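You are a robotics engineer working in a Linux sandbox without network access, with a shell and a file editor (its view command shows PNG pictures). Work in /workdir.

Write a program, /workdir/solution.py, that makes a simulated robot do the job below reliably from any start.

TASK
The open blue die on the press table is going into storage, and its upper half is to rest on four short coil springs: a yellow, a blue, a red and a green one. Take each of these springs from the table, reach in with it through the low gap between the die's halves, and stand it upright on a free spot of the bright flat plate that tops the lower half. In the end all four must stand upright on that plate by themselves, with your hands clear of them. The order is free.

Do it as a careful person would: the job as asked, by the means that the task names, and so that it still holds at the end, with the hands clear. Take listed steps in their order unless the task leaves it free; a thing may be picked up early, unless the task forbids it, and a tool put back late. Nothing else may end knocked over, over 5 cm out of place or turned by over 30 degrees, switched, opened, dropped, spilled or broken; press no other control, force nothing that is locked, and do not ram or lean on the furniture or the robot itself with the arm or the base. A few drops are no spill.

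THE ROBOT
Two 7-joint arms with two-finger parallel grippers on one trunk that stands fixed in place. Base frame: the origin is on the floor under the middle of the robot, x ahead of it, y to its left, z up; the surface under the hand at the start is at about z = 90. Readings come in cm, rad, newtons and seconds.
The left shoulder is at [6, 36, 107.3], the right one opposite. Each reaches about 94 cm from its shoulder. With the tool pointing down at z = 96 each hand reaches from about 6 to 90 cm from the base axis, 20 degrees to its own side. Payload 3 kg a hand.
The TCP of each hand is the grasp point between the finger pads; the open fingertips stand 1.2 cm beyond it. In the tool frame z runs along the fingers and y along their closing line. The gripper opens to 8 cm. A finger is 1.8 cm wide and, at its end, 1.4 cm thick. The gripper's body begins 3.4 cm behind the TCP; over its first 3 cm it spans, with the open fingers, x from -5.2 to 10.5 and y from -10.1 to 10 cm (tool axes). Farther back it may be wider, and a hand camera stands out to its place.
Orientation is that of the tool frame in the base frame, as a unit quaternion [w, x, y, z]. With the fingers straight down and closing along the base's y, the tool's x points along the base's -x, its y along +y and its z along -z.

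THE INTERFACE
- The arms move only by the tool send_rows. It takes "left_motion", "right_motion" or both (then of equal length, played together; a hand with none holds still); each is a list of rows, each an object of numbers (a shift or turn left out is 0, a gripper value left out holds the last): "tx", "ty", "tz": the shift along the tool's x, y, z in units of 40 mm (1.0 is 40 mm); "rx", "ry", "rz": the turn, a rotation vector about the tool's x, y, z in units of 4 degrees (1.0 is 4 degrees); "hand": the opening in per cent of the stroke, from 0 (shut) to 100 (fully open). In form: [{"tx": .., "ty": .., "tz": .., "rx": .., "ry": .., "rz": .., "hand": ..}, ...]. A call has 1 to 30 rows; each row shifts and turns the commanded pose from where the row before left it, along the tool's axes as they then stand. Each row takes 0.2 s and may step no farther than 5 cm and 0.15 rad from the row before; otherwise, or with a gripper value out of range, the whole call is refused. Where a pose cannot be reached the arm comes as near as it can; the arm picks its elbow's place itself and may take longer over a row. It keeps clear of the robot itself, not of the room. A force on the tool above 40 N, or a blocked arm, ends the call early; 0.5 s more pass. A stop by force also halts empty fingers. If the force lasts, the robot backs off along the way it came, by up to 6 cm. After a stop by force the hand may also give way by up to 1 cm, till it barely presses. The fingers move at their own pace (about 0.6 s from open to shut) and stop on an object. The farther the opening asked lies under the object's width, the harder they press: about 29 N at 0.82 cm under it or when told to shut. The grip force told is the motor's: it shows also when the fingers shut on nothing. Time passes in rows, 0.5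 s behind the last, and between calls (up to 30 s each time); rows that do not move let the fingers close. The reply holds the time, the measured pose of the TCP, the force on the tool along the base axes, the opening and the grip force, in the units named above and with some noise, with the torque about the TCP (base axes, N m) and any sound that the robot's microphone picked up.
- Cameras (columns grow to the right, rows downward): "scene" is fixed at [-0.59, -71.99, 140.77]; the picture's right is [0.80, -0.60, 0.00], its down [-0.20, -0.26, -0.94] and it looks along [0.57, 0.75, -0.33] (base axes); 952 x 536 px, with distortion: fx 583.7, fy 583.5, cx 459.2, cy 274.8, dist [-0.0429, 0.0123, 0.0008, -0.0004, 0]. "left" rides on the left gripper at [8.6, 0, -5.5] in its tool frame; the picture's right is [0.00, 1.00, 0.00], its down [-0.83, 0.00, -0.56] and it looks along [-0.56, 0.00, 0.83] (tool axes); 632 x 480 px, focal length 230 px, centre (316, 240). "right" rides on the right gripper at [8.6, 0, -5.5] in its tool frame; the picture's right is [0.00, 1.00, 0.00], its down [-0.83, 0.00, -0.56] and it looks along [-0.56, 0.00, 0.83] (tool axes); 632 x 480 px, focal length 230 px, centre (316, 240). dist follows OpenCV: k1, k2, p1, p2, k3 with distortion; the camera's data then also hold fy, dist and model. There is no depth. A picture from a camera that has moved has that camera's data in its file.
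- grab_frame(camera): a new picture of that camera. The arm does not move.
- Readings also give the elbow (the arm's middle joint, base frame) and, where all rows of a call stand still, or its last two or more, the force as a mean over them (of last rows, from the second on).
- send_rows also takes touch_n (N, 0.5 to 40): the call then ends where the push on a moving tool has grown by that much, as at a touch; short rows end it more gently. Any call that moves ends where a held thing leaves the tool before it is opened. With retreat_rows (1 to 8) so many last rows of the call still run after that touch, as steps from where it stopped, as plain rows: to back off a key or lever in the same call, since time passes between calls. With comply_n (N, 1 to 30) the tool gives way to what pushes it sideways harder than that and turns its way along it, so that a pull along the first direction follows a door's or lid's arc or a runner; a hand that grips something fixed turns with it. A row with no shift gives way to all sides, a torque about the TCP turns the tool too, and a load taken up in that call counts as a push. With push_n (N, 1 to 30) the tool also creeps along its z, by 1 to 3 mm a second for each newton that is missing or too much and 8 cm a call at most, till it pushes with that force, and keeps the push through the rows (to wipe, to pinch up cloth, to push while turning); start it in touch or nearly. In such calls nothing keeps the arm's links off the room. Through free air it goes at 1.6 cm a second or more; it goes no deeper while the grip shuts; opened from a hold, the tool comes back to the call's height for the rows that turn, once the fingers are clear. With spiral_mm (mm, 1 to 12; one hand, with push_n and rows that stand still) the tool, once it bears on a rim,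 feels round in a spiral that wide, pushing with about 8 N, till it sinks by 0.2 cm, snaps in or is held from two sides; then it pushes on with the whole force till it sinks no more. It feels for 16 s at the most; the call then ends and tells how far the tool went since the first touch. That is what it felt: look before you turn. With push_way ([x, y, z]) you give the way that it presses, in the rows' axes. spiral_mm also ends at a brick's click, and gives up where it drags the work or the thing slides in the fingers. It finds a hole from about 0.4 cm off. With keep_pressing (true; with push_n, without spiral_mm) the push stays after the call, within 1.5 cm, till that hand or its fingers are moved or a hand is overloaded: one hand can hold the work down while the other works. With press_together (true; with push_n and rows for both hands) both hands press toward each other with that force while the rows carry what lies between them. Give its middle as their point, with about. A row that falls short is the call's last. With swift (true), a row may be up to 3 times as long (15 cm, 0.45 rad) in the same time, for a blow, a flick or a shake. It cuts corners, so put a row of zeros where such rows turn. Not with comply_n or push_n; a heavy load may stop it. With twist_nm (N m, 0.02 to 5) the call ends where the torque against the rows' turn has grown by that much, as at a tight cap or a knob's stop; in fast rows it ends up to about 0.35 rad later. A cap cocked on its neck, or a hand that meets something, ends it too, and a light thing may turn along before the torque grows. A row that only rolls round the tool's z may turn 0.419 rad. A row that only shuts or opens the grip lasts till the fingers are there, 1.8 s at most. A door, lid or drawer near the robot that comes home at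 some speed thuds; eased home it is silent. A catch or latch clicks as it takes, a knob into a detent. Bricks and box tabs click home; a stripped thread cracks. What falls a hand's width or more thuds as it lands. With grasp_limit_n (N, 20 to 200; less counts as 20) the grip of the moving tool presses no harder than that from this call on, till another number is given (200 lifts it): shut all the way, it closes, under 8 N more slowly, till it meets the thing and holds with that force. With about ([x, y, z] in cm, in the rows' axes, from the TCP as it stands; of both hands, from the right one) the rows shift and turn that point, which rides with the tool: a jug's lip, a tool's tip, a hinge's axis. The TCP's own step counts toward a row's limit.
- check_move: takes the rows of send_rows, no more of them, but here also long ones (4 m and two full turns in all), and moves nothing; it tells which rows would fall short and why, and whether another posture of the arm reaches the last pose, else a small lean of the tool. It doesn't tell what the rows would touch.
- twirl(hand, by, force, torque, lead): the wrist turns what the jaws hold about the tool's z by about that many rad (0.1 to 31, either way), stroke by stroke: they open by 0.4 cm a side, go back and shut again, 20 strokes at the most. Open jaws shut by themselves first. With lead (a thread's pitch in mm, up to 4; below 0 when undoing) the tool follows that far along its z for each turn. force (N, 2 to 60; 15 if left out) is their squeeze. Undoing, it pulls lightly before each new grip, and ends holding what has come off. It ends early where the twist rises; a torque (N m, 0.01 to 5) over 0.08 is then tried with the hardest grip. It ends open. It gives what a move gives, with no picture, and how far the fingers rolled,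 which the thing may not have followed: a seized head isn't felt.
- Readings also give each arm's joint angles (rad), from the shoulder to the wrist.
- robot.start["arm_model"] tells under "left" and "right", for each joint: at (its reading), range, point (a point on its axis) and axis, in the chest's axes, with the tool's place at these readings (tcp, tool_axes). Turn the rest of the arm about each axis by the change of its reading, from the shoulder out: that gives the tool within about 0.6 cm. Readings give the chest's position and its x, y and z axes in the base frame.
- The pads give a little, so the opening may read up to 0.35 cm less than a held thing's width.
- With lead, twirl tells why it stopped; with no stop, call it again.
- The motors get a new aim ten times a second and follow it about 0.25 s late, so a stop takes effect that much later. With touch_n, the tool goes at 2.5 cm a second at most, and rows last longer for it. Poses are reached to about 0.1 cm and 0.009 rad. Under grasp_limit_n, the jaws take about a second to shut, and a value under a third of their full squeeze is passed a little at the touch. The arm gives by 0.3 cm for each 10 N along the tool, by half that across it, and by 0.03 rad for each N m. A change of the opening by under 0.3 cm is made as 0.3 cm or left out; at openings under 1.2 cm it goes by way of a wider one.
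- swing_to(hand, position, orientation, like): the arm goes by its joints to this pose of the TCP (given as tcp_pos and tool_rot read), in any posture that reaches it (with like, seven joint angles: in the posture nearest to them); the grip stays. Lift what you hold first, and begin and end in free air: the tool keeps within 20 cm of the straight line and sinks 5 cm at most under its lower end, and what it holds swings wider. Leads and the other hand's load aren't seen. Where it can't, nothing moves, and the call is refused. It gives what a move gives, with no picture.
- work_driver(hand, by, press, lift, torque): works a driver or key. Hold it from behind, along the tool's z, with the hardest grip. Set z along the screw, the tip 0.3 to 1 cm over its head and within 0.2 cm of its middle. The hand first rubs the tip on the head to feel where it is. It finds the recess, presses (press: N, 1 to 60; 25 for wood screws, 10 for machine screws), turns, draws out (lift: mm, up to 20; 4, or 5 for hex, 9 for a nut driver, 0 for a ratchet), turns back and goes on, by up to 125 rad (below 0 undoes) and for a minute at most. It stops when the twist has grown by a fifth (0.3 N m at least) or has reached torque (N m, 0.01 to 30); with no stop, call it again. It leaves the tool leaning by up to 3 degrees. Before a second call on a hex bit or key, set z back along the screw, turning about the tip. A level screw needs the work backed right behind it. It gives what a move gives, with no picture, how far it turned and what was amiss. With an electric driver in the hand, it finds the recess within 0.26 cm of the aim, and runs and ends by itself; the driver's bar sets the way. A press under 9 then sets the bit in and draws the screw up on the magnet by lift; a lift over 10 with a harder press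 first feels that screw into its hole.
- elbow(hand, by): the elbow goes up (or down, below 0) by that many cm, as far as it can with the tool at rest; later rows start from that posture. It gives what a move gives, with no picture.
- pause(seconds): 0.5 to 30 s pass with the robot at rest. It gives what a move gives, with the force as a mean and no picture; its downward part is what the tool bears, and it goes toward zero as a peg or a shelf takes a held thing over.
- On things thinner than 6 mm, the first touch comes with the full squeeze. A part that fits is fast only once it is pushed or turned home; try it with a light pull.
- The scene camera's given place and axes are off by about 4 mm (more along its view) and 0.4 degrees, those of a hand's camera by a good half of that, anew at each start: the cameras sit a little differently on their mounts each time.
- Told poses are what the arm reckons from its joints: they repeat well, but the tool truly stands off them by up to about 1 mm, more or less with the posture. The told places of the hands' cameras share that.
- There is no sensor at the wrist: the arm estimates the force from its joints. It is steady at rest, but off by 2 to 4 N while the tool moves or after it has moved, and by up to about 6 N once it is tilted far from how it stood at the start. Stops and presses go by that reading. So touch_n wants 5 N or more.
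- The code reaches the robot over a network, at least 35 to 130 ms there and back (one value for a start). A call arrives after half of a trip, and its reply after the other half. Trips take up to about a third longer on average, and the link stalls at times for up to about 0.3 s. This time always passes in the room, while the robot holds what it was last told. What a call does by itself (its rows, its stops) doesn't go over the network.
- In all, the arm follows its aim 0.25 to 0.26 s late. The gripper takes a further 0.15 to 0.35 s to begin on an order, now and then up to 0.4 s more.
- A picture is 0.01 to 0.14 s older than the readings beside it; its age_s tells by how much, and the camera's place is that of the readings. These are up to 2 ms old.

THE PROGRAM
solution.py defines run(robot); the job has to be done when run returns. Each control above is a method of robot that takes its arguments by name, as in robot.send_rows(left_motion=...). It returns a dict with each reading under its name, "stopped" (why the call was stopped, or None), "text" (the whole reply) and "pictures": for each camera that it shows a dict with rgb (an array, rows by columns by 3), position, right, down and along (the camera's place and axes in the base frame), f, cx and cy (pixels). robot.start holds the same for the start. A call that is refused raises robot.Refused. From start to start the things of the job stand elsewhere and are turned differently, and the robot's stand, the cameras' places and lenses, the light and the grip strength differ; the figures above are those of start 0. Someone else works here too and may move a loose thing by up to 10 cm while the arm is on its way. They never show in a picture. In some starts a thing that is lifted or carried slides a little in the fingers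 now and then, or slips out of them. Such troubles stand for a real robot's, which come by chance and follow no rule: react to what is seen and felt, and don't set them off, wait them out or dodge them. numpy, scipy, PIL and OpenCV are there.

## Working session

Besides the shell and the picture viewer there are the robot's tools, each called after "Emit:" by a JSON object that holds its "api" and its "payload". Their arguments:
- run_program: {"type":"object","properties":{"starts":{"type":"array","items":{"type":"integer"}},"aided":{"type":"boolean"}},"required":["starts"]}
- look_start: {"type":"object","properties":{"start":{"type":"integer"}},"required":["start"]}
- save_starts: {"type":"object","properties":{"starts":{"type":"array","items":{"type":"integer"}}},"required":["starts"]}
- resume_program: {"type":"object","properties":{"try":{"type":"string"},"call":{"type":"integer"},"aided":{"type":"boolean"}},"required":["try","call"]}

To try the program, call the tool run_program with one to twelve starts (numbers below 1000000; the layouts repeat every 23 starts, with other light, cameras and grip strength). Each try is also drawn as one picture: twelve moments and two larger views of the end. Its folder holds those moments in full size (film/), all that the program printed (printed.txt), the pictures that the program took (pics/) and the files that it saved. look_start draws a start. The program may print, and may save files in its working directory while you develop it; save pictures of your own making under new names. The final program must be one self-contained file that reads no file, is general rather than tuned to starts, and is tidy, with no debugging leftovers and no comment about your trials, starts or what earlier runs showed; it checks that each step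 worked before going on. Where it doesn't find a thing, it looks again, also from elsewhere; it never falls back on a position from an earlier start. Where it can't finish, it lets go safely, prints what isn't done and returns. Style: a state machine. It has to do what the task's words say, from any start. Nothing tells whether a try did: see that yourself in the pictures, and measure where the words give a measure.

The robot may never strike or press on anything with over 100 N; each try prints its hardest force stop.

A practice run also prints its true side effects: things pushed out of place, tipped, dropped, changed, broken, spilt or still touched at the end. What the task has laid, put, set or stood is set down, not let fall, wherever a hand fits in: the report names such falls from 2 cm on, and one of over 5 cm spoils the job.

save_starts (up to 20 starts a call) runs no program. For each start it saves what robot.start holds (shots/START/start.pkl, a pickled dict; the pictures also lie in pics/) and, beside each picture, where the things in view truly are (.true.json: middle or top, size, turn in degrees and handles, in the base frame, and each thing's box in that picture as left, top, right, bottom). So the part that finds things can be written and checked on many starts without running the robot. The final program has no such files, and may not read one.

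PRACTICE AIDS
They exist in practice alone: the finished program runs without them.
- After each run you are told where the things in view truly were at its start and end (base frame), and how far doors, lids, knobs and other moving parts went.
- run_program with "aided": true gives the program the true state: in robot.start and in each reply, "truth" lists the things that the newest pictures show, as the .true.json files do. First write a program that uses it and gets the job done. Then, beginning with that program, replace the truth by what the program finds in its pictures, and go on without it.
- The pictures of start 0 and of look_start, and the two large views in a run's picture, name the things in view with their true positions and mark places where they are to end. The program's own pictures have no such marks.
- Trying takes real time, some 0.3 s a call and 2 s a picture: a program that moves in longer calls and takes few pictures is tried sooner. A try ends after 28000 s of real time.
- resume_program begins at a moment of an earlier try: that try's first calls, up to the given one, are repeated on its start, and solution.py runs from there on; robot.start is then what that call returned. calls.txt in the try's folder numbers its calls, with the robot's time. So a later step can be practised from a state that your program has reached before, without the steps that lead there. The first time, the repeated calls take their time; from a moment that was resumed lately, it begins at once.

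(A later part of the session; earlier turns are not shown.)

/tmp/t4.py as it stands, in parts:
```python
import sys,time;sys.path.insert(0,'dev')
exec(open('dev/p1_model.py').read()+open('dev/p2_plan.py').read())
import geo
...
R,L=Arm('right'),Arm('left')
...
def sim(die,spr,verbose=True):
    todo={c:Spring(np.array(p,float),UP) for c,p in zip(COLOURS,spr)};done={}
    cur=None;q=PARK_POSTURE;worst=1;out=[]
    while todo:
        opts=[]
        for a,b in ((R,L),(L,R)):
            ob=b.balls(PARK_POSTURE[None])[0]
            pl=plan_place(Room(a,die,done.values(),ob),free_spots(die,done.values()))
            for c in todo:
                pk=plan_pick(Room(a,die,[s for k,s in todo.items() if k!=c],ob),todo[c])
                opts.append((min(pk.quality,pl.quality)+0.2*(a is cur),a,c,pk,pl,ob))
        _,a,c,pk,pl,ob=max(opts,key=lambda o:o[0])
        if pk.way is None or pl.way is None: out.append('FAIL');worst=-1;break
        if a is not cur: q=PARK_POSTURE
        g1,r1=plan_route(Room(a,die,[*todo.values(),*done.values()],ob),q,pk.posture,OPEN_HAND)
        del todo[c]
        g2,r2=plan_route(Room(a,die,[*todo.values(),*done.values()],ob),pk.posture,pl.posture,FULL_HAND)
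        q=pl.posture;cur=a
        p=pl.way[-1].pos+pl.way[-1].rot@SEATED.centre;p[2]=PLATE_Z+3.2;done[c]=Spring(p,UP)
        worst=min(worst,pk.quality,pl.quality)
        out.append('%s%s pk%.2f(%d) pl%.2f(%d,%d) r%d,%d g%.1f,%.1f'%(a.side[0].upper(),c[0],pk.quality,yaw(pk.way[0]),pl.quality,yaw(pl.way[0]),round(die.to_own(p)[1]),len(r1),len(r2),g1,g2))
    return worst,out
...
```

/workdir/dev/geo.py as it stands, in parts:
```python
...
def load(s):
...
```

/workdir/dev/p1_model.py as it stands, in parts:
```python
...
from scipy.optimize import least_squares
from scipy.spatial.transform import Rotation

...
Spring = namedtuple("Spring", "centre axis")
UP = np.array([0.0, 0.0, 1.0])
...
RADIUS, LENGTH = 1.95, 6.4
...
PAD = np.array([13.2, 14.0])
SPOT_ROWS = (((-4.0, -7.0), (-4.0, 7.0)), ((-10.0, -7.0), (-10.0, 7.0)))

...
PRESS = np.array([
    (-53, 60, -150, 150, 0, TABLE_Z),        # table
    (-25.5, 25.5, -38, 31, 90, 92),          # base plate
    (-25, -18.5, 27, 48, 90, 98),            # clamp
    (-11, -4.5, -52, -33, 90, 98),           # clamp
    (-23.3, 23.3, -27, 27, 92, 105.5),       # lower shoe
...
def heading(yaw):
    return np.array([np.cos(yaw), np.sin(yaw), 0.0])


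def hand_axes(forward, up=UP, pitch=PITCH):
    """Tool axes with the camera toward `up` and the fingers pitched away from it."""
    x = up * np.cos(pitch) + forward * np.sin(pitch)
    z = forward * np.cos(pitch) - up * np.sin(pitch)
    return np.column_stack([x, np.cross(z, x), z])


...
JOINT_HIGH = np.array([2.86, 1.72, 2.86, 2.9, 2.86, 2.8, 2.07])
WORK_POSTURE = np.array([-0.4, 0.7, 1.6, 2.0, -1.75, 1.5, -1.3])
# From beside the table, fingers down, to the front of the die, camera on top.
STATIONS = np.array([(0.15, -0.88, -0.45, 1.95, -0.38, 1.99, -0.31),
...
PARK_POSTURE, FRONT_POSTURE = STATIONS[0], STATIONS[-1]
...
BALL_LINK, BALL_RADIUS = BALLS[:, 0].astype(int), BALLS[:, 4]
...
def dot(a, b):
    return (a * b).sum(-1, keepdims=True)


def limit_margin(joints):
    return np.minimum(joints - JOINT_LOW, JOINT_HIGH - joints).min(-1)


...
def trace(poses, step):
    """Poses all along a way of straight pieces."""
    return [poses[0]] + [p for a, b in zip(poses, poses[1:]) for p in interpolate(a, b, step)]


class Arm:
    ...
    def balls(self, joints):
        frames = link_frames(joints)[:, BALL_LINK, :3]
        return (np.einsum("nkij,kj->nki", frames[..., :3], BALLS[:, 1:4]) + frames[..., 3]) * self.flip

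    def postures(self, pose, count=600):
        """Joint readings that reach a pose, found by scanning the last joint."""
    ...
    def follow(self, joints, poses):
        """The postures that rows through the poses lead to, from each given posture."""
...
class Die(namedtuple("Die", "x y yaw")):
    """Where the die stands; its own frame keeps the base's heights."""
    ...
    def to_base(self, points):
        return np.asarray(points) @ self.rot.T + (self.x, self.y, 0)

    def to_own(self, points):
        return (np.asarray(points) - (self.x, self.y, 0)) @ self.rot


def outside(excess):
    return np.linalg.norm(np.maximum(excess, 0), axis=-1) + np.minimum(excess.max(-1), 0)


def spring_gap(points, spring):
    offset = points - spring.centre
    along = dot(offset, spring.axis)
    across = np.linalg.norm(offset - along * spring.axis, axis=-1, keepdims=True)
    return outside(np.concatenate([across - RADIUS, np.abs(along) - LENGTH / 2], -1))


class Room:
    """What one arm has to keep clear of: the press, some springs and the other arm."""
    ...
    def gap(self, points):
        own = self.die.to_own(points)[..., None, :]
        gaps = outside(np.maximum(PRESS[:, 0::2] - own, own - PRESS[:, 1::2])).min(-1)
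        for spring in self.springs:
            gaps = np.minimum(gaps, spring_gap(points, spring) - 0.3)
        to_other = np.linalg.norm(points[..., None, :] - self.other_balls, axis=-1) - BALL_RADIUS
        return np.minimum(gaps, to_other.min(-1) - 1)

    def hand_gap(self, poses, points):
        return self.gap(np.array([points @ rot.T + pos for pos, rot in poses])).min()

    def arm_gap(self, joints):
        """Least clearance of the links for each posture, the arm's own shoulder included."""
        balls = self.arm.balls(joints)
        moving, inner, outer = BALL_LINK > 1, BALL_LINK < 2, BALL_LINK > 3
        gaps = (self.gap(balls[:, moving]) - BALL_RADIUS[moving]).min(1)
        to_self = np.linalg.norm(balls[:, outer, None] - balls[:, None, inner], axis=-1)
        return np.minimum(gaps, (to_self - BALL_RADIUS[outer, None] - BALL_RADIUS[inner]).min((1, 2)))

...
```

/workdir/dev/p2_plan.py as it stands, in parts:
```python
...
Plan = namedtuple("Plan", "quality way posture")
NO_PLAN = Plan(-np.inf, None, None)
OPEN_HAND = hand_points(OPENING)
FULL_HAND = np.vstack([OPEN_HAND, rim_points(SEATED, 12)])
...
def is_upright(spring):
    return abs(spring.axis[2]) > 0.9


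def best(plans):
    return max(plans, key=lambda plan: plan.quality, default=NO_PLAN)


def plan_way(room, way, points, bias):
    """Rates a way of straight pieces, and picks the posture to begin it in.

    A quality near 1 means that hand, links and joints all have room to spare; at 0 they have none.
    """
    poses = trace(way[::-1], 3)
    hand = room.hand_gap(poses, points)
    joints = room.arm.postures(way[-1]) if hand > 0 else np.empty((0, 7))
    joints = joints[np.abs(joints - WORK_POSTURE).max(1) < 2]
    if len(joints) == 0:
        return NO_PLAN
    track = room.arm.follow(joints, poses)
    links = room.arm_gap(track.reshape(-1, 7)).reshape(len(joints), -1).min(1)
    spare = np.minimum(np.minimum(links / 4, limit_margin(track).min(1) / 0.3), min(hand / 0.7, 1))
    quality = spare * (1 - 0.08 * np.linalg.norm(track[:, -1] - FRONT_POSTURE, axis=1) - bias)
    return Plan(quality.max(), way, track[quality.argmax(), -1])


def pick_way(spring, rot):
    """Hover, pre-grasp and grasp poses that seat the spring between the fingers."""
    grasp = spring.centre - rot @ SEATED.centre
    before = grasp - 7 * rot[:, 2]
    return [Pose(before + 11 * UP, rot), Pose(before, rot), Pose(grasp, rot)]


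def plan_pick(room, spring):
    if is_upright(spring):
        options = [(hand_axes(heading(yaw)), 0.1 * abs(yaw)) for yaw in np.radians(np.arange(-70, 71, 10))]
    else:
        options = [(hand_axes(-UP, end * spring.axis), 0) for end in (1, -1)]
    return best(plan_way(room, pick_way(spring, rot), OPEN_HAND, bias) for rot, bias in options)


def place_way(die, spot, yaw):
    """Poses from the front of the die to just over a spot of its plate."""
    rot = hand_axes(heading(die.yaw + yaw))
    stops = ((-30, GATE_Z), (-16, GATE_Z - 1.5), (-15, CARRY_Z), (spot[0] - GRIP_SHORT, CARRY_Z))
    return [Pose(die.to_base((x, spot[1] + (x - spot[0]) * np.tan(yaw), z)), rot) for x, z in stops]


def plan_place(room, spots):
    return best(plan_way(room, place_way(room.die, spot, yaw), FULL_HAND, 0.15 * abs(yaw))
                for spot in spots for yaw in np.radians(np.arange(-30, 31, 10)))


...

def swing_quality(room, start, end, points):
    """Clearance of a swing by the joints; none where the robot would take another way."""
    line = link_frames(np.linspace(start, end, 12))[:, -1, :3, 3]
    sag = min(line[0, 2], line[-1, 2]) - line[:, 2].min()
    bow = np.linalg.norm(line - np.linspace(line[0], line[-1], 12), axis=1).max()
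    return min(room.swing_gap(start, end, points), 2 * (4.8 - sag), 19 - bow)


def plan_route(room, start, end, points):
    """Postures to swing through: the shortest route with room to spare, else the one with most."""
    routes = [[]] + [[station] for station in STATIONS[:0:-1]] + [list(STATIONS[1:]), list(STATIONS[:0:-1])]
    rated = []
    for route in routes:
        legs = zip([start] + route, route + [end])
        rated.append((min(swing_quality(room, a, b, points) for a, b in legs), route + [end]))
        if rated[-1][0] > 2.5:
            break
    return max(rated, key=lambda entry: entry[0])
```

```bash
cd /workdir; python3 - <<'E'
s=open('dev/p2_plan.py').read()
a=s.index('def best(plans)');b=s.index('def pick_way')
s=s[:a]+'''def best(plans):
    """The first plan that has room enough, else the one with most."""
    chosen = NO_PLAN
    for plan in plans:
        if plan.quality > chosen.quality:
            chosen = plan
        if chosen.quality > ROOMY:
            break
    return chosen


def plan_way(room, way, points):
    """Rates a way of straight pieces, and picks the posture to begin it in.

    A quality near 1 means that hand, links and joints all have room to spare; at 0 they have none.
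    """
    poses = trace(way[::-1], 3)
    hand = room.hand_gap(poses, points) / 0.7
    joints = room.arm.postures(way[-1]) if hand > 0 else np.empty((0, 7))
    joints = joints[np.abs(joints - WORK_POSTURE).max(1) < 2]
    if len(joints) == 0:
        return NO_PLAN
    track = room.arm.follow(joints, poses)
    links = room.arm_gap(track.reshape(-1, 7)).reshape(len(joints), -1).min(1) / 4
    spare = np.minimum(np.minimum(links, limit_margin(track).min(1) / 0.3), min(hand, 1))
    quality = spare - 0.05 * np.linalg.norm(track[:, -1] - FRONT_POSTURE, axis=1)
    return Plan(quality.max(), way, track[quality.argmax(), -1])


def fan(widest):
    """Angles up to so many degrees either way, the smallest first."""
    return np.radians(sorted(range(-widest, widest + 1, 10), key=abs))


'''+s[b:]
a=s.index('    if is_upright(spring):');b=s.index('def place_way')
s=s[:a]+'''    if is_upright(spring):
        turns = [hand_axes(heading(yaw)) for yaw in fan(70)]
    else:
        turns = [hand_axes(-UP, end * spring.axis) for end in (1, -1)]
    return best(plan_way(room, pick_way(spring, rot), OPEN_HAND) for rot in turns)


'''+s[b:]
s=s.replace('''FULL_HAND, 0.15 * abs(yaw))
                for spot in spots for yaw in np.radians(np.arange(-30, 31, 10)))''','''FULL_HAND)
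                for yaw in fan(30) for spot in spots)''')
s=s.replace("OPEN_HAND = ","ROOMY = 0.8\nOPEN_HAND = ",1)
open('dev/p2_plan.py','w').write(s)
s=open('dev/p1_model.py').read()
a=s.index("        own = self.die.to_own(points)[..., None, :]");b=s.index("    def hand_gap")
s=s[:a]+'''        flat = points.reshape(-1, 3)
        gaps = (cdist(flat, self.other_balls) - BALL_RADIUS).min(1) - 1
        own = np.ascontiguousarray(self.die.to_own(flat).T)
        for box in PRESS:
            gaps = np.minimum(gaps, outside(np.maximum(box[0::2, None] - own, own - box[1::2, None])))
        for spring in self.springs:
            gaps = np.minimum(gaps, spring_gap(flat, spring) - 0.3)
        return gaps.reshape(points.shape[:-1])

'''+s[b:]
s=s.replace("return np.linalg.norm(np.maximum(excess, 0), axis=-1) + np.minimum(excess.max(-1), 0)","return np.linalg.norm(np.maximum(excess, 0), axis=0) + np.minimum(excess.max(0), 0)")
s=s.replace('''    along = dot(offset, spring.axis)
    across = np.linalg.norm(offset - along * spring.axis, axis=-1, keepdims=True)
    return outside(np.concatenate([across - RADIUS, np.abs(along) - LENGTH / 2], -1))''','''    along = offset @ spring.axis
    across = np.linalg.norm(offset - np.outer(along, spring.axis), axis=1)
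    return outside(np.array([across - RADIUS, np.abs(along) - LENGTH / 2]))''')
s=s.replace("from scipy.spatial.transform","from scipy.spatial.distance import cdist\nfrom scipy.spatial.transform")
open('dev/p1_model.py','w').write(s)
s=open('/tmp/t4.py').read()
s=s.replace("for a,b in ((R,L),(L,R)):","for a,b in (((L,R),(R,L)) if cur is L else ((R,L),(L,R))):\n            if opts and cur and max(o[0] for o in opts)>0.8: break")
open('/tmp/t4.py','w').write(s)
E
export OMP_NUM_THREADS=1; (python3 /tmp/t4.py 0 12 > /tmp/o1.txt &  python3 /tmp/t4.py 12 23 > /tmp/o2.txt; wait); cat /tmp/o1.txt /tmp/o2.txt
```

```text
0 0.67 2s Lb pk0.91(20) pl0.68(20,7) r2,1 g8.0,6.2 | Ry pk0.95(10) pl0.67(-20,-7) r2,1 g8.0,6.2 | Rr pk0.97(-30) pl0.98(-10,-7) r1,1 g8.2,6.2 | Rg pk0.95(-70) pl0.95(20,7) r1,1 g6.3,5.2
1 0.67 1s Ry pk0.91(0) pl0.68(-20,-7) r2,1 g8.0,6.2 | Lb pk0.83(-20) pl0.67(20,7) r2,1 g-0.8,2.9 | Lr pk0.96(-20) pl0.83(0,7) r1,2 g7.8,1.0 | Lg pk0.95(0) pl0.95(-20,-7) r2,1 g1.0,6.2
2 0.67 1s Lb pk0.96(40) pl0.69(20,7) r2,1 g7.8,6.2 | Ry pk0.94(30) pl0.67(-20,-7) r2,1 g6.9,6.0 | Rr pk0.94(-30) pl0.97(-10,-7) r1,1 g7.9,6.2 | Rg pk0.94(-70) pl0.90(20,7) r1,1 g6.4,3.8
3 0.68 1s Ry pk0.82(20) pl0.69(-20,-7) r2,1 g5.7,6.2 | Lb pk0.97(20) pl0.68(20,7) r2,1 g7.8,6.2 | Lr pk0.83(0) pl0.84(0,7) r1,2 g7.8,5.5 | Lg pk0.93(-40) pl0.90(-20,-7) r2,1 g5.5,6.1
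4 0.67 1s Lg pk0.76(-20) pl0.69(20,7) r2,1 g6.4,6.2 | Ry pk0.97(0) pl0.67(-20,-7) r2,1 g7.8,6.2 | Rb pk0.84(-50) pl0.97(-10,-7) r1,1 g7.3,6.1 | Rr pk0.96(-40) pl0.90(20,7) r1,1 g8.5,6.1
5 0.66 2s Ry pk0.93(10) pl0.67(-20,-7) r2,1 g7.1,6.2 | Lb pk0.83(-10) pl0.66(20,7) r2,1 g-1.4,1.5 | Lr pk0.96(0) pl0.85(0,7) r1,2 g8.9,6.2 | Lg pk0.94(-20) pl0.95(-20,-7) r1,1 g6.9,6.2
6 0.67 2s Lb pk0.84(30) pl0.68(20,7) r2,1 g8.0,6.2 | Ry pk0.94(20) pl0.67(-20,-7) r2,1 g7.5,6.2 | Rr pk0.97(-10) pl0.98(-10,-7) r1,1 g8.4,6.2 | Rg pk0.95(-60) pl0.95(20,7) r1,1 g7.1,5.7
7 0.66 2s Lr pk0.97(0) pl0.69(20,7) r2,1 g7.8,6.2 | Ry pk0.77(50) pl0.66(-20,-7) r2,2 g1.6,1.6 | Rb pk0.87(0) pl0.84(0,-7) r1,2 g7.1,3.4 | Rg pk0.95(-60) pl0.93(20,7) r2,1 g3.4,5.1
8 0.68 2s Ry pk0.85(20) pl0.69(-20,-7) r2,1 g6.7,6.2 | Lb pk0.97(20) pl0.68(20,7) r2,1 g7.8,6.2 | Lr pk0.81(-40) pl0.84(0,7) r1,3 g7.5,5.5 | Lg pk0.96(-10) pl0.90(-20,-7) r2,1 g5.5,6.2
9 0.65 1s Lr pk0.82(-20) pl0.69(20,7) r2,1 g1.0,1.2 | Ry pk0.93(20) pl0.65(-20,-7) r2,1 g6.9,6.2 | Rb pk0.96(0) pl0.84(0,-7) r1,2 g8.3,5.2 | Rg pk0.92(-20) pl0.95(20,7) r2,1 g5.2,6.2
10 0.65 2s Lr pk0.97(-10) pl0.69(20,7) r2,1 g7.0,6.2 | Ry pk0.89(40) pl0.65(-20,-7) r2,2 g8.0,6.2 | Rb pk0.97(0) pl0.84(0,-7) r1,2 g8.3,5.2 | Rg pk0.95(-50) pl0.95(20,7) r2,1 g5.2,6.2
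11 0.65 1s Lb pk0.92(30) pl0.69(20,7) r2,1 g8.0,6.2 | Ry pk0.94(20) pl0.65(-20,-7) r2,1 g7.5,6.2 | Rr pk0.97(-20) pl0.84(0,-7) r1,2 g8.1,5.2 | Rg pk0.95(-60) pl0.95(20,7) r2,1 g5.2,6.2
12 0.67 2s Ly pk0.81(70) pl0.68(20,7) r2,1 g8.0,6.1 | Rb pk0.98(-10) pl0.67(-20,-7) r2,1 g8.0,6.2 | Rr pk0.85(-20) pl0.98(-10,-7) r1,1 g8.2,6.2 | Rg pk0.84(-70) pl0.95(20,7) r1,1 g7.1,5.6
13 0.67 1s Lr pk0.97(20) pl0.68(20,7) r2,1 g8.0,6.2 | Rb pk0.96(10) pl0.67(-20,-7) r2,1 g8.0,6.2 | Ry pk0.95(10) pl0.98(-10,-7) r1,1 g8.0,6.2 | Rg pk0.93(-20) pl0.95(20,7) r1,1 g9.1,6.2
14 0.66 1s Ry pk0.94(0) pl0.67(-20,-7) r2,1 g8.0,6.2 | Lb pk0.81(0) pl0.66(20,7) r2,1 g6.1,6.2 | Lr pk0.96(-20) pl0.85(0,7) r1,2 g7.6,5.5 | Lg pk0.95(0) pl0.95(-20,-7) r1,1 g5.9,6.1
15 0.65 1s Lr pk0.85(10) pl0.69(20,7) r2,1 g8.0,6.2 | Rb pk0.92(50) pl0.65(-20,-7) r2,1 g4.2,6.2 | Ry pk0.94(20) pl0.84(0,-7) r1,1 g8.0,5.4 | Rg pk0.83(-40) pl0.95(20,7) r2,1 g5.2,6.2
16 0.67 1s Ry pk0.97(0) pl0.68(-20,-7) r2,1 g8.0,6.2 | Lb pk0.93(-20) pl0.67(20,7) r2,1 g4.8,6.2 | Lr pk0.96(0) pl0.83(0,7) r1,2 g8.8,1.0 | Lg pk0.91(-30) pl0.95(-20,-7) r1,1 g8.6,3.1
17 0.67 2s Ly pk0.95(60) pl0.68(20,7) r2,1 g8.0,6.2 | Rb pk0.98(-10) pl0.67(-20,-7) r2,1 g8.0,6.2 | Rr pk0.97(-30) pl0.98(-10,-7) r1,1 g8.3,6.2 | Lg pk0.93(-30) pl0.85(0,7) r2,2 g6.4,6.1
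18 0.67 1s Lb pk0.96(40) pl0.69(20,7) r2,1 g7.8,6.2 | Ry pk0.95(20) pl0.67(-20,-7) r2,1 g6.2,6.2 | Rr pk0.96(-40) pl0.97(-10,-7) r1,1 g8.0,6.2 | Rg pk0.88(-70) pl0.90(20,7) r1,1 g6.4,5.0
19 0.65 2s Lb pk0.97(30) pl0.68(20,7) r2,1 g8.0,6.2 | Ry pk0.92(10) pl0.65(-20,-7) r2,1 g6.3,6.2 | Rr pk0.93(-10) pl0.86(0,-7) r1,2 g7.9,6.2 | Rg pk0.96(-50) pl0.95(20,7) r2,1 g8.8,6.1
20 0.66 2s Lr pk0.97(10) pl0.69(20,7) r2,1 g7.8,6.2 | Ry pk0.94(30) pl0.66(-20,-7) r2,1 g5.6,6.1 | Rb pk0.97(0) pl0.84(0,-7) r1,2 g8.9,3.4 | Rg pk0.95(-60) pl0.93(20,7) r2,1 g3.4,4.8
21 0.65 1s Lr pk0.82(20) pl0.68(20,7) r2,1 g8.0,6.2 | Ry pk0.88(30) pl0.65(-20,-7) r2,1 g3.5,6.1 | Rb pk0.95(0) pl0.86(0,-7) r1,1 g8.3,6.2 | Rg pk0.85(-10) pl0.95(20,7) r2,1 g7.8,6.2
22 0.65 1s Lr pk0.96(40) pl0.69(20,7) r2,1 g8.0,6.2 | Rb pk0.95(10) pl0.65(-20,-7) r2,1 g8.0,6.2 | Ry pk0.93(30) pl0.84(0,-7) r1,1 g7.9,6.2 | Rg pk0.97(-30) pl0.95(20,7) r2,1 g5.2,6.2
```

```bash
cd /workdir; cat > /tmp/t5.py <<'E'
import sys;sys.argv=['',0,0]
exec(open('/tmp/t4.py').read())
ob=L.balls(PARK_POSTURE[None])[0]
for die in (Die(78,-2,0),Die(83,3,0),Die(88,8,0)):
  room=Room(R,die,[],ob)
  for spot in ((-4,-7),(-4,7),(-5,-7),(-5,7),(-4,-6),(-4,6)):
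    o=[]
    for y in range(-30,31,10):
        way=place_way(die,spot,np.radians(y));pl=plan_way(room,way,FULL_HAND)
        if pl.way is None: o.append('   ---        ');continue
        T=R.follow(pl.posture[None],trace(way,3))[0]
        o.append('%.2f/%4.1f/%4.2f'%(room.hand_gap(trace(way,3),FULL_HAND),room.arm_gap(T).min(),limit_margin(T).min()))
    print(die[:2],spot,' '.join(o))
d,die,spr=geo.load(1);die=Die(*die[:2],0)
S=[Spring(np.array(p,float),UP) for p in spr]
pk=plan_pick(Room(L,die,S[2:],R.balls(PARK_POSTURE[None])[0]),S[1]);print(pk.posture)
pl=plan_place(Room(L,die,[],R.balls(PARK_POSTURE[None])[0]),[(-10,7)]);print(pl.posture)
pl=plan_place(Room(L,die,[],R.balls(PARK_POSTURE[None])[0]),[(-10,-7)]);print(pl.posture)
E
python3 /tmp/t5.py
```

```text
(78, -2) (-4, -7) 0.85/ 1.7/0.83 0.85/ 2.8/0.76 0.85/ 1.3/0.17 0.85/ 1.0/0.25    ---            ---            ---        
(78, -2) (-4, 7)    ---            ---            ---         0.85/ 1.1/0.65 0.85/ 1.6/0.54 0.85/ 1.8/0.27 0.85/-0.7/-0.00
(78, -2) (-5, -7) 0.85/ 2.2/0.81 0.85/ 3.0/0.75 0.85/ 1.6/0.18 0.85/ 1.4/0.25    ---            ---            ---        
(78, -2) (-5, 7)    ---            ---            ---         0.85/ 1.1/0.63 0.85/ 1.5/0.49 0.85/ 1.8/0.27 0.85/-0.2/0.00
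(78, -2) (-4, -6) 0.85/ 0.8/0.78 0.85/ 2.8/0.78 0.85/ 2.2/0.18 0.85/ 1.4/0.27    ---            ---            ---        
(78, -2) (-4, 6)    ---            ---            ---         0.85/ 1.9/0.65 0.85/ 0.8/0.45 0.85/ 1.9/0.26 0.85/-0.6/-0.02
(83, 3) (-4, -7) 0.85/ 1.7/0.64 0.85/ 2.8/0.67 0.85/ 1.6/0.17 0.85/ 1.4/0.46    ---            ---            ---        
(83, 3) (-4, 7)    ---            ---            ---         0.85/ 1.1/0.51 0.85/ 1.5/0.53 0.85/ 1.5/0.18 0.85/ 1.3/0.42
(83, 3) (-5, -7) 0.85/ 2.2/0.65 0.85/ 3.0/0.68 0.85/ 2.4/0.66 0.85/ 2.2/0.46    ---            ---            ---        
(83, 3) (-5, 7)    ---            ---            ---         0.85/ 1.1/0.54 0.85/ 2.2/0.54 0.85/ 2.2/0.28 0.85/ 1.6/0.41
(83, 3) (-4, -6) 0.85/ 0.8/0.64 0.85/ 2.8/0.64 0.85/ 2.2/0.23 0.85/ 1.4/0.48    ---            ---            ---        
(83, 3) (-4, 6)    ---            ---            ---         0.85/ 1.9/0.63 0.85/ 1.5/0.53 0.85/ 1.8/0.24 0.85/ 1.6/0.41
(88, 8) (-4, -7) 0.85/ 1.7/0.31 0.85/ 2.8/0.56 0.85/ 1.9/0.17 0.85/ 1.4/0.53    ---            ---            ---        
(88, 8) (-4, 7)    ---            ---            ---            ---            ---         0.85/ 1.7/0.23 0.85/ 1.6/0.30
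(88, 8) (-5, -7) 0.85/ 2.2/0.42 0.85/ 3.0/0.50 0.85/ 2.4/0.17 0.85/ 2.2/0.54    ---            ---            ---        
(88, 8) (-5, 7)    ---            ---            ---            ---         0.85/ 2.2/0.28 0.85/ 2.1/0.18 0.85/ 1.7/0.43
(88, 8) (-4, -6) 0.85/ 0.8/0.18 0.85/ 2.8/0.51 0.85/ 2.2/0.44 0.85/ 1.4/0.53    ---            ---            ---        
(88, 8) (-4, 6)    ---            ---            ---            ---         0.85/ 1.4/0.23 0.85/ 1.6/0.10 0.85/ 1.6/0.39
[-0.23 -0.76  1.03  2.48 -2.56 -0.17  0.11]
[-0.63 -0.79  1.21  2.45  0.34  0.14 -2.65]
[-0.81  1.19  1.97  2.29 -2.04  1.28 -1.78]
```

```bash
cd /workdir; sed -i 's/for spot in ((-4,-7).*/for spot in ((-4.3,0),(-7.3,-7.3),(-7.3,7.3),(-10.3,0),(-10,-7),(-10,7)):/' /tmp/t5.py; python3 /tmp/t5.py
```

```text
(78, -2) (-4.3, 0)    ---         0.78/-0.1/0.77 0.85/ 3.1/0.65 0.85/ 3.0/0.54 0.85/ 1.9/0.25 0.78/ 0.8/0.18    ---        
(78, -2) (-7.3, -7.3) 0.85/ 3.2/0.62 0.85/ 3.9/0.63 0.85/ 4.0/0.40 0.64/ 3.1/0.24    ---            ---            ---        
(78, -2) (-7.3, 7.3)    ---            ---            ---         0.64/ 0.9/0.65 0.85/ 2.5/0.54 0.85/ 3.1/0.29 0.85/ 0.9/0.11
(78, -2) (-10.3, 0) 0.00/-1.0/0.77 0.85/ 1.9/0.84 0.85/ 4.9/0.69 0.85/ 5.4/0.52 0.85/ 4.4/0.30 0.85/ 1.1/0.15 0.00/-0.3/-0.03
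(78, -2) (-10, -7) 0.85/ 4.1/0.68 0.85/ 4.7/0.70 0.85/ 4.3/0.43 0.85/ 4.9/0.25    ---            ---            ---        
(78, -2) (-10, 7)    ---            ---            ---         0.85/ 1.1/0.63 0.85/ 2.7/0.55 0.85/ 3.8/0.42 0.85/ 2.8/0.18
(83, 3) (-4.3, 0)    ---         0.78/-0.1/0.59 0.85/ 3.1/0.79 0.85/ 2.4/0.75 0.85/ 2.0/0.47 0.78/ 2.0/0.14    ---        
(83, 3) (-7.3, -7.3) 0.85/ 3.2/0.69 0.85/ 3.9/0.76 0.85/ 4.2/0.63 0.64/ 1.4/0.48    ---            ---            ---        
(83, 3) (-7.3, 7.3)    ---            ---            ---         0.64/ 0.9/0.58 0.85/ 2.5/0.59 0.85/ 3.2/0.27 0.85/ 2.1/0.45
(83, 3) (-10.3, 0) 0.00/-1.0/0.64 0.85/ 1.9/0.68 0.85/ 4.9/0.74 0.85/ 5.8/0.65 0.85/ 4.4/0.56 0.85/ 4.3/0.32 0.00/ 0.3/0.02
(83, 3) (-10, -7) 0.85/ 4.3/0.75 0.85/ 4.8/0.84 0.85/ 4.1/0.63 0.85/ 3.2/0.49    ---            ---            ---        
(83, 3) (-10, 7)    ---            ---            ---         0.85/ 1.1/0.65 0.85/ 2.7/0.64 0.85/ 4.0/0.44 0.85/ 3.1/0.23
(88, 8) (-4.3, 0)    ---            ---         0.85/ 2.5/0.35 0.85/ 1.9/0.51 0.85/ 1.8/0.40 0.78/ 2.0/0.12    ---        
(88, 8) (-7.3, -7.3) 0.85/ 3.2/0.52 0.85/ 3.9/0.63 0.85/ 4.2/0.74 0.64/ 2.5/0.53    ---            ---            ---        
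(88, 8) (-7.3, 7.3)    ---            ---            ---         0.64/ 0.9/0.29 0.85/ 2.5/0.43 0.85/ 3.2/0.20 0.85/ 1.9/0.16
(88, 8) (-10.3, 0) 0.00/-1.0/0.38 0.85/ 1.9/0.52 0.85/ 4.9/0.55 0.85/ 6.1/0.58 0.85/ 4.0/0.37 0.85/ 4.2/0.57 0.00/-0.0/0.33
(88, 8) (-10, -7) 0.85/ 4.5/0.57 0.85/ 5.4/0.64 0.85/ 4.3/0.65 0.85/ 4.8/0.65    ---            ---            ---        
(88, 8) (-10, 7)    ---            ---            ---         0.85/ 1.1/0.48 0.85/ 2.8/0.49 0.85/ 4.4/0.45 0.85/ 3.1/0.31
[-0.23 -0.76  1.03  2.48 -2.56 -0.17  0.11]
[-0.63 -0.79  1.21  2.45  0.34  0.14 -2.65]
[-0.81  1.19  1.97  2.29 -2.04  1.28 -1.78]
```

```bash
cd /workdir; python3 - <<'E'
s=open('dev/p2_plan.py').read()
s=s.replace('''    quality = spare - 0.05 * np.linalg.norm(track[:, -1] - FRONT_POSTURE, axis=1)
    return Plan(quality.max(), way, track[quality.argmax(), -1])
''','''    quality = spare - 0.08 * np.linalg.norm(track[:, -1] - FRONT_POSTURE, axis=1)
    posture = track[quality.argmax(), -1]
    if quality.max() < 0:
        return NO_PLAN
    return Plan(min(quality.max(), swing_quality(room, FRONT_POSTURE, posture, FULL_HAND) / 2.5), way, posture)
''')
a=s.index('def swing_quality');b=s.index('def plan_route')
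sw=s[a:b];s=s[:a]+s[b:]
s=s.replace('def plan_way(',sw+'def plan_way(')
open('dev/p2_plan.py','w').write(s)
s=open('dev/p1_model.py').read()
s=s.replace("SPOT_ROWS = (((-4.0, -7.0), (-4.0, 7.0)), ((-10.0, -7.0), (-10.0, 7.0)))","SPOT_ROWS = ([(-4.3, 0.0)], [(-7.3, -7.0), (-7.3, 7.0)], [(-10.3, 0.0)])")
open('dev/p1_model.py','w').write(s)
E
export OMP_NUM_THREADS=1; (python3 /tmp/t4.py 0 12 > /tmp/o1.txt &  python3 /tmp/t4.py 12 23 > /tmp/o2.txt; wait); cat /tmp/o1.txt /tmp/o2.txt
```

```text
0 0.62 2s Lb pk0.89(20) pl0.73(10,0) r2,1 g8.0,6.2 | Ly pk0.81(50) pl0.62(-10,-7) r1,1 g7.9,6.0 | Rr pk0.95(-30) pl0.62(10,7) r2,1 g8.0,6.2 | Rg pk0.92(-70) pl0.95(0,0) r1,1 g5.5,5.5
1 0.62 1s Ry pk0.88(0) pl0.73(-10,0) r2,1 g8.0,6.2 | Rb pk0.83(0) pl0.62(10,7) r1,1 g9.6,6.2 | Lr pk0.94(-20) pl0.62(-10,-7) r2,1 g5.3,6.2 | Lg pk0.93(0) pl0.95(0,0) r1,1 g8.3,6.2
2 0.63 1s Lb pk0.93(40) pl0.74(10,0) r2,1 g7.8,6.2 | Ly pk0.67(70) pl0.63(-10,-7) r1,1 g5.4,5.0 | Rr pk0.92(-30) pl0.64(10,7) r2,1 g7.8,6.2 | Rg pk0.91(-70) pl0.97(0,0) r1,1 g5.2,5.4
3 0.63 2s Ry pk0.92(30) pl0.74(-10,0) r2,1 g6.5,6.2 | Rb pk0.96(0) pl0.63(10,7) r1,1 g9.4,6.2 | Lr pk0.80(0) pl0.64(-10,-7) r2,1 g7.8,6.2 | Lg pk0.88(-40) pl0.97(0,0) r1,1 g5.9,6.1
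4 0.63 1s Lg pk0.73(-20) pl0.74(10,0) r2,1 g6.4,6.2 | Lr pk0.65(70) pl0.63(-10,-7) r2,2 g6.5,6.2 | Ry pk0.95(0) pl0.64(10,7) r2,1 g7.8,6.2 | Rb pk0.95(-20) pl0.97(0,0) r1,1 g8.5,6.2
5 0.61 2s Ry pk0.89(10) pl0.65(-10,0) r2,1 g7.1,6.2 | Rb pk0.96(0) pl0.78(-10,-7) r1,1 g8.7,6.2 | Rr pk0.95(-30) pl0.61(10,7) r1,1 g8.2,6.2 | Rg pk0.80(-60) pl0.94(0,0) r1,1 g8.1,6.1
6 0.62 1s Lb pk0.82(30) pl0.73(10,0) r2,1 g8.0,6.2 | Ly pk0.81(60) pl0.62(-10,-7) r1,1 g7.4,5.7 | Rr pk0.95(-10) pl0.62(10,7) r2,1 g8.0,6.2 | Rg pk0.93(-60) pl0.95(0,0) r1,1 g6.4,5.8
7 0.62 1s Lr pk0.95(0) pl0.75(10,0) r2,1 g7.8,6.2 | Lb pk0.92(50) pl0.62(-10,-7) r1,1 g8.1,6.0 | Ry pk0.81(50) pl0.63(10,7) r2,1 g4.8,6.1 | Rg pk0.91(-60) pl0.96(0,0) r1,1 g7.9,6.2
8 0.63 1s Ry pk0.81(20) pl0.74(-10,0) r2,1 g6.7,6.2 | Rb pk0.96(0) pl0.63(10,7) r1,1 g9.3,6.2 | Lr pk0.77(-40) pl0.64(-10,-7) r3,1 g7.6,6.2 | Lg pk0.94(-10) pl0.97(0,0) r1,1 g8.3,6.2
9 0.62 1s Lg pk0.96(0) pl0.73(10,0) r2,1 g8.0,6.2 | Lr pk0.87(0) pl0.62(-10,-7) r1,1 g9.6,6.2 | Ry pk0.89(20) pl0.62(10,7) r2,1 g6.9,6.2 | Rb pk0.93(0) pl0.94(0,0) r1,1 g8.6,6.2
10 0.62 2s Lr pk0.96(-10) pl0.73(10,0) r2,1 g7.0,6.2 | Lb pk0.95(30) pl0.62(-10,-7) r1,1 g8.4,6.2 | Ry pk0.84(40) pl0.62(10,7) r2,1 g4.9,6.2 | Rg pk0.93(-50) pl0.94(0,0) r1,1 g8.2,6.2
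11 0.62 1s Lb pk0.90(30) pl0.73(10,0) r2,1 g8.0,6.2 | Ly pk0.92(70) pl0.62(-10,-7) r1,1 g6.3,5.5 | Rr pk0.96(-20) pl0.62(10,7) r2,1 g8.0,6.2 | Rg pk0.92(-60) pl0.94(0,0) r1,1 g8.2,6.2
12 0.62 2s Ly pk0.77(70) pl0.73(10,0) r2,1 g8.0,6.0 | Lr pk0.95(0) pl0.62(-10,-7) r1,1 g9.3,6.2 | Rb pk0.84(0) pl0.62(10,7) r2,1 g7.7,6.2 | Rg pk0.81(-70) pl0.95(0,0) r1,1 g6.5,5.8
13 0.62 1s Lr pk0.96(20) pl0.73(10,0) r2,1 g8.0,6.2 | Lb pk0.85(30) pl0.62(-10,-7) r1,1 g8.5,6.2 | Ry pk0.92(10) pl0.62(10,7) r2,1 g8.0,6.2 | Rg pk0.91(-20) pl0.95(0,0) r1,1 g8.9,6.2
14 0.61 1s Ry pk0.90(0) pl0.65(-10,0) r2,1 g8.0,6.2 | Rb pk0.96(0) pl0.78(-10,-7) r1,1 g8.4,6.2 | Rr pk0.96(-20) pl0.61(10,7) r1,1 g8.0,6.2 | Rg pk0.94(-40) pl0.94(0,0) r1,1 g8.5,6.2
15 0.62 1s Lr pk0.83(10) pl0.73(10,0) r2,1 g8.0,6.2 | Lb pk0.90(50) pl0.62(-10,-7) r1,1 g7.6,5.9 | Ry pk0.91(20) pl0.62(10,7) r2,1 g7.6,6.2 | Rg pk0.81(-40) pl0.94(0,0) r1,1 g8.5,6.2
16 0.62 1s Ry pk0.95(0) pl0.73(-10,0) r2,1 g8.0,6.2 | Rb pk0.96(-20) pl0.62(10,7) r1,1 g8.8,6.2 | Lr pk0.93(0) pl0.62(-10,-7) r2,1 g8.0,6.2 | Lg pk0.85(-30) pl0.95(0,0) r1,1 g7.3,5.8
17 0.62 1s Ly pk0.92(60) pl0.73(10,0) r2,1 g8.0,6.2 | Lb pk0.89(0) pl0.62(-10,-7) r1,1 g9.6,6.2 | Rr pk0.95(-30) pl0.62(10,7) r2,1 g8.0,6.2 | Lg pk0.89(-30) pl0.95(0,0) r2,1 g6.4,6.0
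18 0.63 1s Lb pk0.93(40) pl0.74(10,0) r2,1 g7.8,6.2 | Ly pk0.91(70) pl0.63(-10,-7) r1,1 g6.8,5.5 | Rr pk0.93(-40) pl0.64(10,7) r2,1 g7.8,6.2 | Rg pk0.84(-70) pl0.97(0,0) r1,1 g5.7,5.5
19 0.60 1s Lb pk0.96(30) pl0.68(10,0) r2,1 g8.0,6.2 | Ly pk0.84(60) pl0.61(-10,-7) r1,1 g6.6,6.0 | Rr pk0.90(-10) pl0.60(10,7) r2,1 g7.7,6.2 | Rg pk0.94(-50) pl0.93(0,0) r1,1 g8.1,6.1
20 0.62 1s Lr pk0.95(10) pl0.75(10,0) r2,1 g7.8,6.2 | Lb pk0.93(40) pl0.62(-10,-7) r1,1 g8.2,6.1 | Ry pk0.91(30) pl0.63(10,7) r2,1 g5.6,6.2 | Rg pk0.92(-60) pl0.96(0,0) r1,1 g7.3,6.1
21 0.60 1s Lr pk0.80(20) pl0.68(10,0) r2,1 g8.0,6.2 | Lb pk0.95(40) pl0.61(-10,-7) r1,1 g8.0,6.2 | Ry pk0.81(30) pl0.60(10,7) r2,1 g3.5,3.7 | Rg pk0.83(-10) pl0.93(0,0) r1,1 g9.3,6.2
22 0.62 1s Lr pk0.94(40) pl0.73(10,0) r2,1 g8.0,6.2 | Lb pk0.92(60) pl0.62(-10,-7) r1,1 g7.7,6.0 | Ry pk0.89(30) pl0.62(10,7) r2,1 g6.8,6.2 | Rg pk0.95(-30) pl0.94(0,0) r1,1 g8.7,6.2
```

```bash
cd /workdir; cat > /tmp/t5.py <<'E'
import sys;sys.argv=['',0,0]
exec(open('/tmp/t4.py').read())
ob=L.balls(PARK_POSTURE[None])[0]
for die in (Die(78,-2,0),Die(83,3,0),Die(88,8,0)):
  room=Room(R,die,[Spring(die.to_base((-4.3,0,114.2)),UP)],ob)
  for spot in ((-7.3,-7),(-7.3,7),(-8,-7),(-8,7)):
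    o=[]
    for y in range(-25,26,5):
        way=place_way(die,spot,np.radians(y));pl=plan_way(room,way,FULL_HAND)
        if pl.way is None: continue
        T=R.follow(pl.posture[None],trace(way,3))[0]
        o.append('%d:%.2f[%.2f/%3.1f/%4.2f/%.1f]'%(y,pl.quality,room.hand_gap(trace(way,3),FULL_HAND),room.arm_gap(T).min(),limit_margin(T).min(),np.linalg.norm(pl.posture-FRONT_POSTURE)))
    print(die[:2],spot,' '.join(o))
E
python3 /tmp/t5.py
```

```text
(78, -2) (-7.3, -7) -20:0.31[0.23/3.7/0.72/0.3] -15:0.89[0.65/3.8/0.44/0.6] -10:-13.71[0.82/4.4/0.41/3.0] -5:-14.44[0.84/2.0/0.34/2.9] 0:-16.48[0.85/3.0/0.25/3.3]
(78, -2) (-7.3, 7) 0:0.25[0.85/1.1/0.65/0.5] 5:0.43[0.84/1.9/0.61/0.5] 10:0.63[0.82/2.7/0.54/0.6] 15:-15.55[0.65/3.4/0.35/3.3] 20:0.26[0.23/1.8/0.41/0.9]
(78, -2) (-8, -7) -25:0.62[0.47/3.6/0.83/0.5] -20:0.97[0.85/4.0/0.71/0.4] -15:0.96[0.85/3.9/0.60/0.4] -10:-14.46[0.85/4.6/0.40/3.3] -5:-15.51[0.85/4.8/0.32/3.3] 0:-16.47[0.85/3.5/0.25/3.3]
(78, -2) (-8, 7) 0:0.24[0.85/1.1/0.65/0.5] 5:0.43[0.85/1.9/0.61/0.5] 10:0.63[0.85/2.7/0.54/0.6] 15:0.69[0.85/3.1/0.23/1.0] 20:-16.57[0.85/3.3/0.30/3.3] 25:0.39[0.47/1.4/0.41/1.6]
(83, 3) (-7.3, -7) -20:0.28[0.23/3.9/0.73/0.7] -15:0.88[0.65/3.9/0.49/0.7] -10:-9.82[0.82/4.4/0.63/2.7] -5:-12.17[0.84/4.2/0.54/3.0] 0:-12.48[0.85/1.6/0.48/2.8]
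(83, 3) (-7.3, 7) 0:0.22[0.85/1.1/0.58/0.8] 5:0.41[0.84/1.9/0.59/0.7] 10:0.62[0.82/2.7/0.59/0.7] 15:-11.45[0.65/3.7/0.49/3.2] 20:0.26[0.23/1.9/0.45/0.9]
(83, 3) (-8, -7) -25:0.59[0.47/3.9/0.73/0.9] -20:0.95[0.85/4.2/0.76/0.7] -15:0.96[0.85/4.1/0.63/0.5] -10:-9.24[0.85/4.2/0.64/2.6] -5:-11.61[0.85/3.9/0.54/2.9] 0:-13.81[0.85/4.7/0.46/3.2]
(83, 3) (-8, 7) 0:0.22[0.85/1.1/0.60/0.8] 5:0.41[0.85/1.9/0.61/0.7] 10:0.62[0.85/2.7/0.61/0.7] 15:-8.47[0.85/3.7/0.30/2.5] 20:-12.06[0.85/3.5/0.27/3.0] 25:0.45[0.47/2.2/0.24/1.2]
(88, 8) (-7.3, -7) -20:0.25[0.23/3.9/0.56/1.1] -15:0.86[0.65/3.9/0.63/0.9] -10:0.26[0.82/3.9/0.55/1.9] -5:-7.96[0.84/4.2/0.74/3.0] 0:-7.51[0.85/2.6/0.53/2.6]
(88, 8) (-7.3, 7) 0:0.19[0.85/1.1/0.32/1.1] 5:0.38[0.84/1.9/0.41/1.0] 10:0.60[0.82/2.7/0.44/1.0] 15:0.67[0.65/3.1/0.23/1.2] 20:0.25[0.23/2.3/0.45/1.1]
(88, 8) (-8, -7) -25:0.56[0.47/3.9/0.62/1.3] -20:0.91[0.85/4.3/0.63/1.1] -15:0.93[0.85/4.4/0.59/0.9] -10:0.86[0.85/4.2/0.55/1.8] -5:-7.38[0.85/4.8/0.72/2.8] 0:-9.65[0.85/4.8/0.69/3.1]
(88, 8) (-8, 7) 0:0.19[0.85/1.1/0.40/1.1] 5:0.38[0.85/1.9/0.44/1.0] 10:0.60[0.85/2.7/0.46/1.0] 15:0.79[0.85/3.5/0.32/1.1] 20:0.67[0.85/3.0/0.32/1.1] 25:0.57[0.47/2.6/0.30/1.2]
```

```bash
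cd /workdir; python3 - <<'E'
s=open('dev/p2_plan.py').read()
s=s.replace("joints = joints[np.abs(joints - WORK_POSTURE).max(1) < 2]","joints = joints[(np.abs(joints - FRONT_POSTURE).max(1) < 2.2) & (joints[:, 1] > 0.15)]")
s=s.replace("def fan(widest):","def fan(widest, step):").replace("widest + 1, 10)","widest + 1, step)").replace("fan(70)","fan(70, 10)").replace("fan(30)","fan(25, 5)")
open('dev/p2_plan.py','w').write(s)
s=open('dev/p1_model.py').read()
s=s.replace("SPOT_ROWS = ([(-4.3, 0.0)], [(-7.3, -7.0), (-7.3, 7.0)], [(-10.3, 0.0)])","SPOT_ROWS = ([(-4.4, 0.0)], [(-7.9, -7.0), (-7.9, 7.0)], [(-10.4, 0.0)])")
s=s.replace("WORK_POSTURE = np.array([-0.4, 0.7, 1.6, 2.0, -1.75, 1.5, -1.3])\n","")
open('dev/p1_model.py','w').write(s)
E
export OMP_NUM_THREADS=1; (python3 /tmp/t4.py 0 12 > /tmp/o1.txt &  python3 /tmp/t4.py 12 23 > /tmp/o2.txt; wait); cat /tmp/o1.txt /tmp/o2.txt
```

```text
0 0.71 1s Lb pk0.89(20) pl0.74(10,0) r2,1 g8.0,6.2 | Lr pk0.94(0) pl0.97(15,7) r1,1 g8.9,6.2 | Ly pk0.81(50) pl0.71(-15,-7) r1,1 g7.8,6.2 | Lg pk0.89(-20) pl0.92(0,0) r1,1 g7.1,5.8
1 0.70 1s Ry pk0.88(0) pl0.74(-10,0) r2,1 g8.0,6.2 | Rb pk0.83(0) pl0.97(-15,-7) r1,1 g9.4,6.2 | Rr pk0.95(-30) pl0.70(15,7) r1,1 g8.4,6.2 | Rg pk0.93(-50) pl0.92(0,0) r1,1 g8.0,6.2
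2 0.67 1s Lb pk0.93(40) pl0.76(5,0) r2,1 g7.8,6.2 | Lr pk0.95(0) pl0.96(15,7) r1,1 g8.5,6.2 | Lg pk0.91(-20) pl0.68(-15,-7) r1,1 g7.3,6.1 | Ly pk0.67(70) pl0.93(0,0) r1,1 g5.9,5.3
3 0.68 1s Ry pk0.92(30) pl0.76(-5,0) r2,1 g6.5,6.2 | Rb pk0.96(0) pl0.95(-15,-7) r1,1 g9.2,6.2 | Rr pk0.92(-50) pl0.68(15,7) r1,1 g8.1,6.2 | Lg pk0.88(-40) pl0.93(0,0) r2,1 g5.9,6.1
4 0.67 1s Ry pk0.95(0) pl0.76(-5,0) r2,1 g7.8,6.2 | Rb pk0.80(-50) pl0.94(-15,-7) r1,1 g7.3,6.2 | Rr pk0.93(-40) pl0.67(15,7) r1,1 g8.5,6.2 | Rg pk0.90(-70) pl0.93(0,0) r1,1 g5.8,5.4
5 0.67 1s Ry pk0.89(10) pl0.67(-10,0) r2,1 g7.1,6.2 | Rb pk0.96(0) pl0.96(-15,-7) r1,1 g8.7,6.2 | Rr pk0.95(-30) pl0.76(15,7) r1,1 g8.6,6.2 | Rg pk0.80(-60) pl0.91(0,0) r1,1 g7.9,6.1
6 0.71 1s Lb pk0.82(30) pl0.74(10,0) r2,1 g8.0,6.2 | Lr pk0.96(0) pl0.97(15,7) r1,1 g8.8,6.2 | Ly pk0.81(60) pl0.71(-15,-7) r1,1 g7.5,6.2 | Lg pk0.90(-10) pl0.92(0,0) r1,1 g6.8,5.9
7 0.69 1s Lr pk0.95(0) pl0.75(10,0) r2,1 g7.8,6.2 | Lg pk0.93(-10) pl0.96(15,7) r1,1 g6.7,6.1 | Lb pk0.92(50) pl0.69(-15,-7) r1,1 g8.0,6.1 | Ry pk0.81(50) pl0.92(0,0) r2,1 g4.8,5.9
8 0.68 1s Ry pk0.81(20) pl0.76(-5,0) r2,1 g6.7,6.2 | Rb pk0.96(0) pl0.95(-15,-7) r1,1 g9.1,6.2 | Rr pk0.81(-40) pl0.68(15,7) r1,1 g8.1,6.2 | Rg pk0.91(-50) pl0.93(0,0) r1,1 g7.7,6.0
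9 0.68 1s Lg pk0.96(0) pl0.74(10,0) r2,1 g8.0,6.2 | Lr pk0.87(0) pl0.96(15,7) r1,1 g9.6,6.2 | Lb pk0.94(40) pl0.68(-15,-7) r1,1 g7.9,6.1 | Ly pk0.92(70) pl0.91(0,0) r1,1 g5.7,5.4
10 0.68 1s Lr pk0.96(-10) pl0.74(10,0) r2,1 g7.0,6.2 | Lb pk0.95(30) pl0.96(15,7) r1,1 g8.5,6.2 | Lg pk0.93(-10) pl0.68(-15,-7) r1,1 g7.8,6.0 | Ry pk0.84(40) pl0.91(0,0) r2,1 g4.9,6.0
11 0.68 1s Lb pk0.90(30) pl0.74(10,0) r2,1 g8.0,6.2 | Lr pk0.96(0) pl0.96(15,7) r1,1 g8.9,6.2 | Ly pk0.92(70) pl0.68(-15,-7) r1,1 g6.6,5.4 | Lg pk0.92(-10) pl0.91(0,0) r1,1 g7.1,6.0
12 0.71 1s Ly pk0.77(70) pl0.74(10,0) r2,1 g8.0,6.0 | Lr pk0.95(0) pl0.97(15,7) r1,1 g9.3,6.2 | Lb pk0.82(0) pl0.71(-15,-7) r1,1 g9.3,6.2 | Lg pk0.89(-30) pl0.92(0,0) r1,1 g7.0,5.9
13 0.71 1s Lr pk0.96(20) pl0.74(10,0) r2,1 g8.0,6.2 | Lg pk0.95(0) pl0.97(15,7) r1,1 g9.2,6.2 | Lb pk0.85(30) pl0.71(-15,-7) r1,1 g8.3,6.2 | Ly pk0.86(50) pl0.92(0,0) r1,1 g7.8,6.0
14 0.67 1s Ry pk0.90(0) pl0.67(-10,0) r2,1 g8.0,6.2 | Rb pk0.96(0) pl0.96(-15,-7) r1,1 g8.5,6.2 | Rr pk0.96(-20) pl0.76(15,7) r1,1 g8.5,6.2 | Rg pk0.94(-40) pl0.91(0,0) r1,1 g8.3,6.2
15 0.68 1s Lr pk0.83(10) pl0.74(10,0) r2,1 g8.0,6.2 | Lg pk0.92(0) pl0.96(15,7) r1,1 g8.1,6.0 | Lb pk0.90(50) pl0.68(-15,-7) r1,1 g7.4,5.8 | Ly pk0.91(70) pl0.91(0,0) r1,1 g6.5,5.7
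16 0.70 1s Ry pk0.95(0) pl0.74(-10,0) r2,1 g8.0,6.2 | Rb pk0.96(-20) pl0.97(-15,-7) r1,1 g8.7,6.2 | Rr pk0.94(-40) pl0.70(15,7) r1,1 g8.2,6.2 | Lg pk0.85(-30) pl0.92(0,0) r2,1 g5.7,5.8
17 0.71 1s Ly pk0.92(60) pl0.74(10,0) r2,1 g8.0,6.2 | Lr pk0.91(20) pl0.97(15,7) r1,1 g8.2,6.2 | Lb pk0.89(0) pl0.71(-15,-7) r1,1 g9.6,6.2 | Lg pk0.89(-30) pl0.92(0,0) r1,1 g7.3,6.0
18 0.68 1s Lb pk0.93(40) pl0.76(5,0) r2,1 g7.8,6.2 | Lr pk0.94(0) pl0.96(15,7) r1,1 g8.6,6.2 | Ly pk0.91(70) pl0.68(-15,-7) r1,1 g7.3,5.8 | Lg pk0.92(-30) pl0.93(0,0) r1,1 g6.0,6.2
19 0.70 1s Lb pk0.96(30) pl0.70(10,0) r2,1 g8.0,6.2 | Ly pk0.84(60) pl0.80(10,7) r1,1 g6.5,6.2 | Lr pk0.95(0) pl0.74(-15,-7) r1,1 g8.7,6.2 | Lg pk0.89(0) pl0.90(0,0) r1,1 g6.1,5.6
20 0.65 1s Lr pk0.95(10) pl0.75(10,0) r2,1 g7.8,6.2 | Lb pk0.93(40) pl0.96(15,7) r1,1 g8.1,6.2 | Lg pk0.93(-10) pl0.69(-15,-7) r1,1 g7.7,6.0 | Ly pk0.65(70) pl0.91(0,0) r1,1 g6.4,5.4
21 0.62 1s Lr pk0.80(20) pl0.70(10,0) r2,1 g8.0,6.2 | Lb pk0.95(40) pl0.80(10,7) r1,1 g7.9,6.2 | Lg pk0.96(0) pl0.74(-15,-7) r1,1 g8.9,6.2 | Ly pk0.62(70) pl0.90(0,0) r1,1 g7.2,5.8
22 0.68 1s Lr pk0.94(40) pl0.74(10,0) r2,1 g8.0,6.2 | Lg pk0.95(0) pl0.96(15,7) r1,1 g8.7,6.2 | Lb pk0.92(60) pl0.68(-15,-7) r1,1 g7.6,5.9 | Ly pk0.70(70) pl0.91(0,0) r1,1 g6.8,5.8
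```

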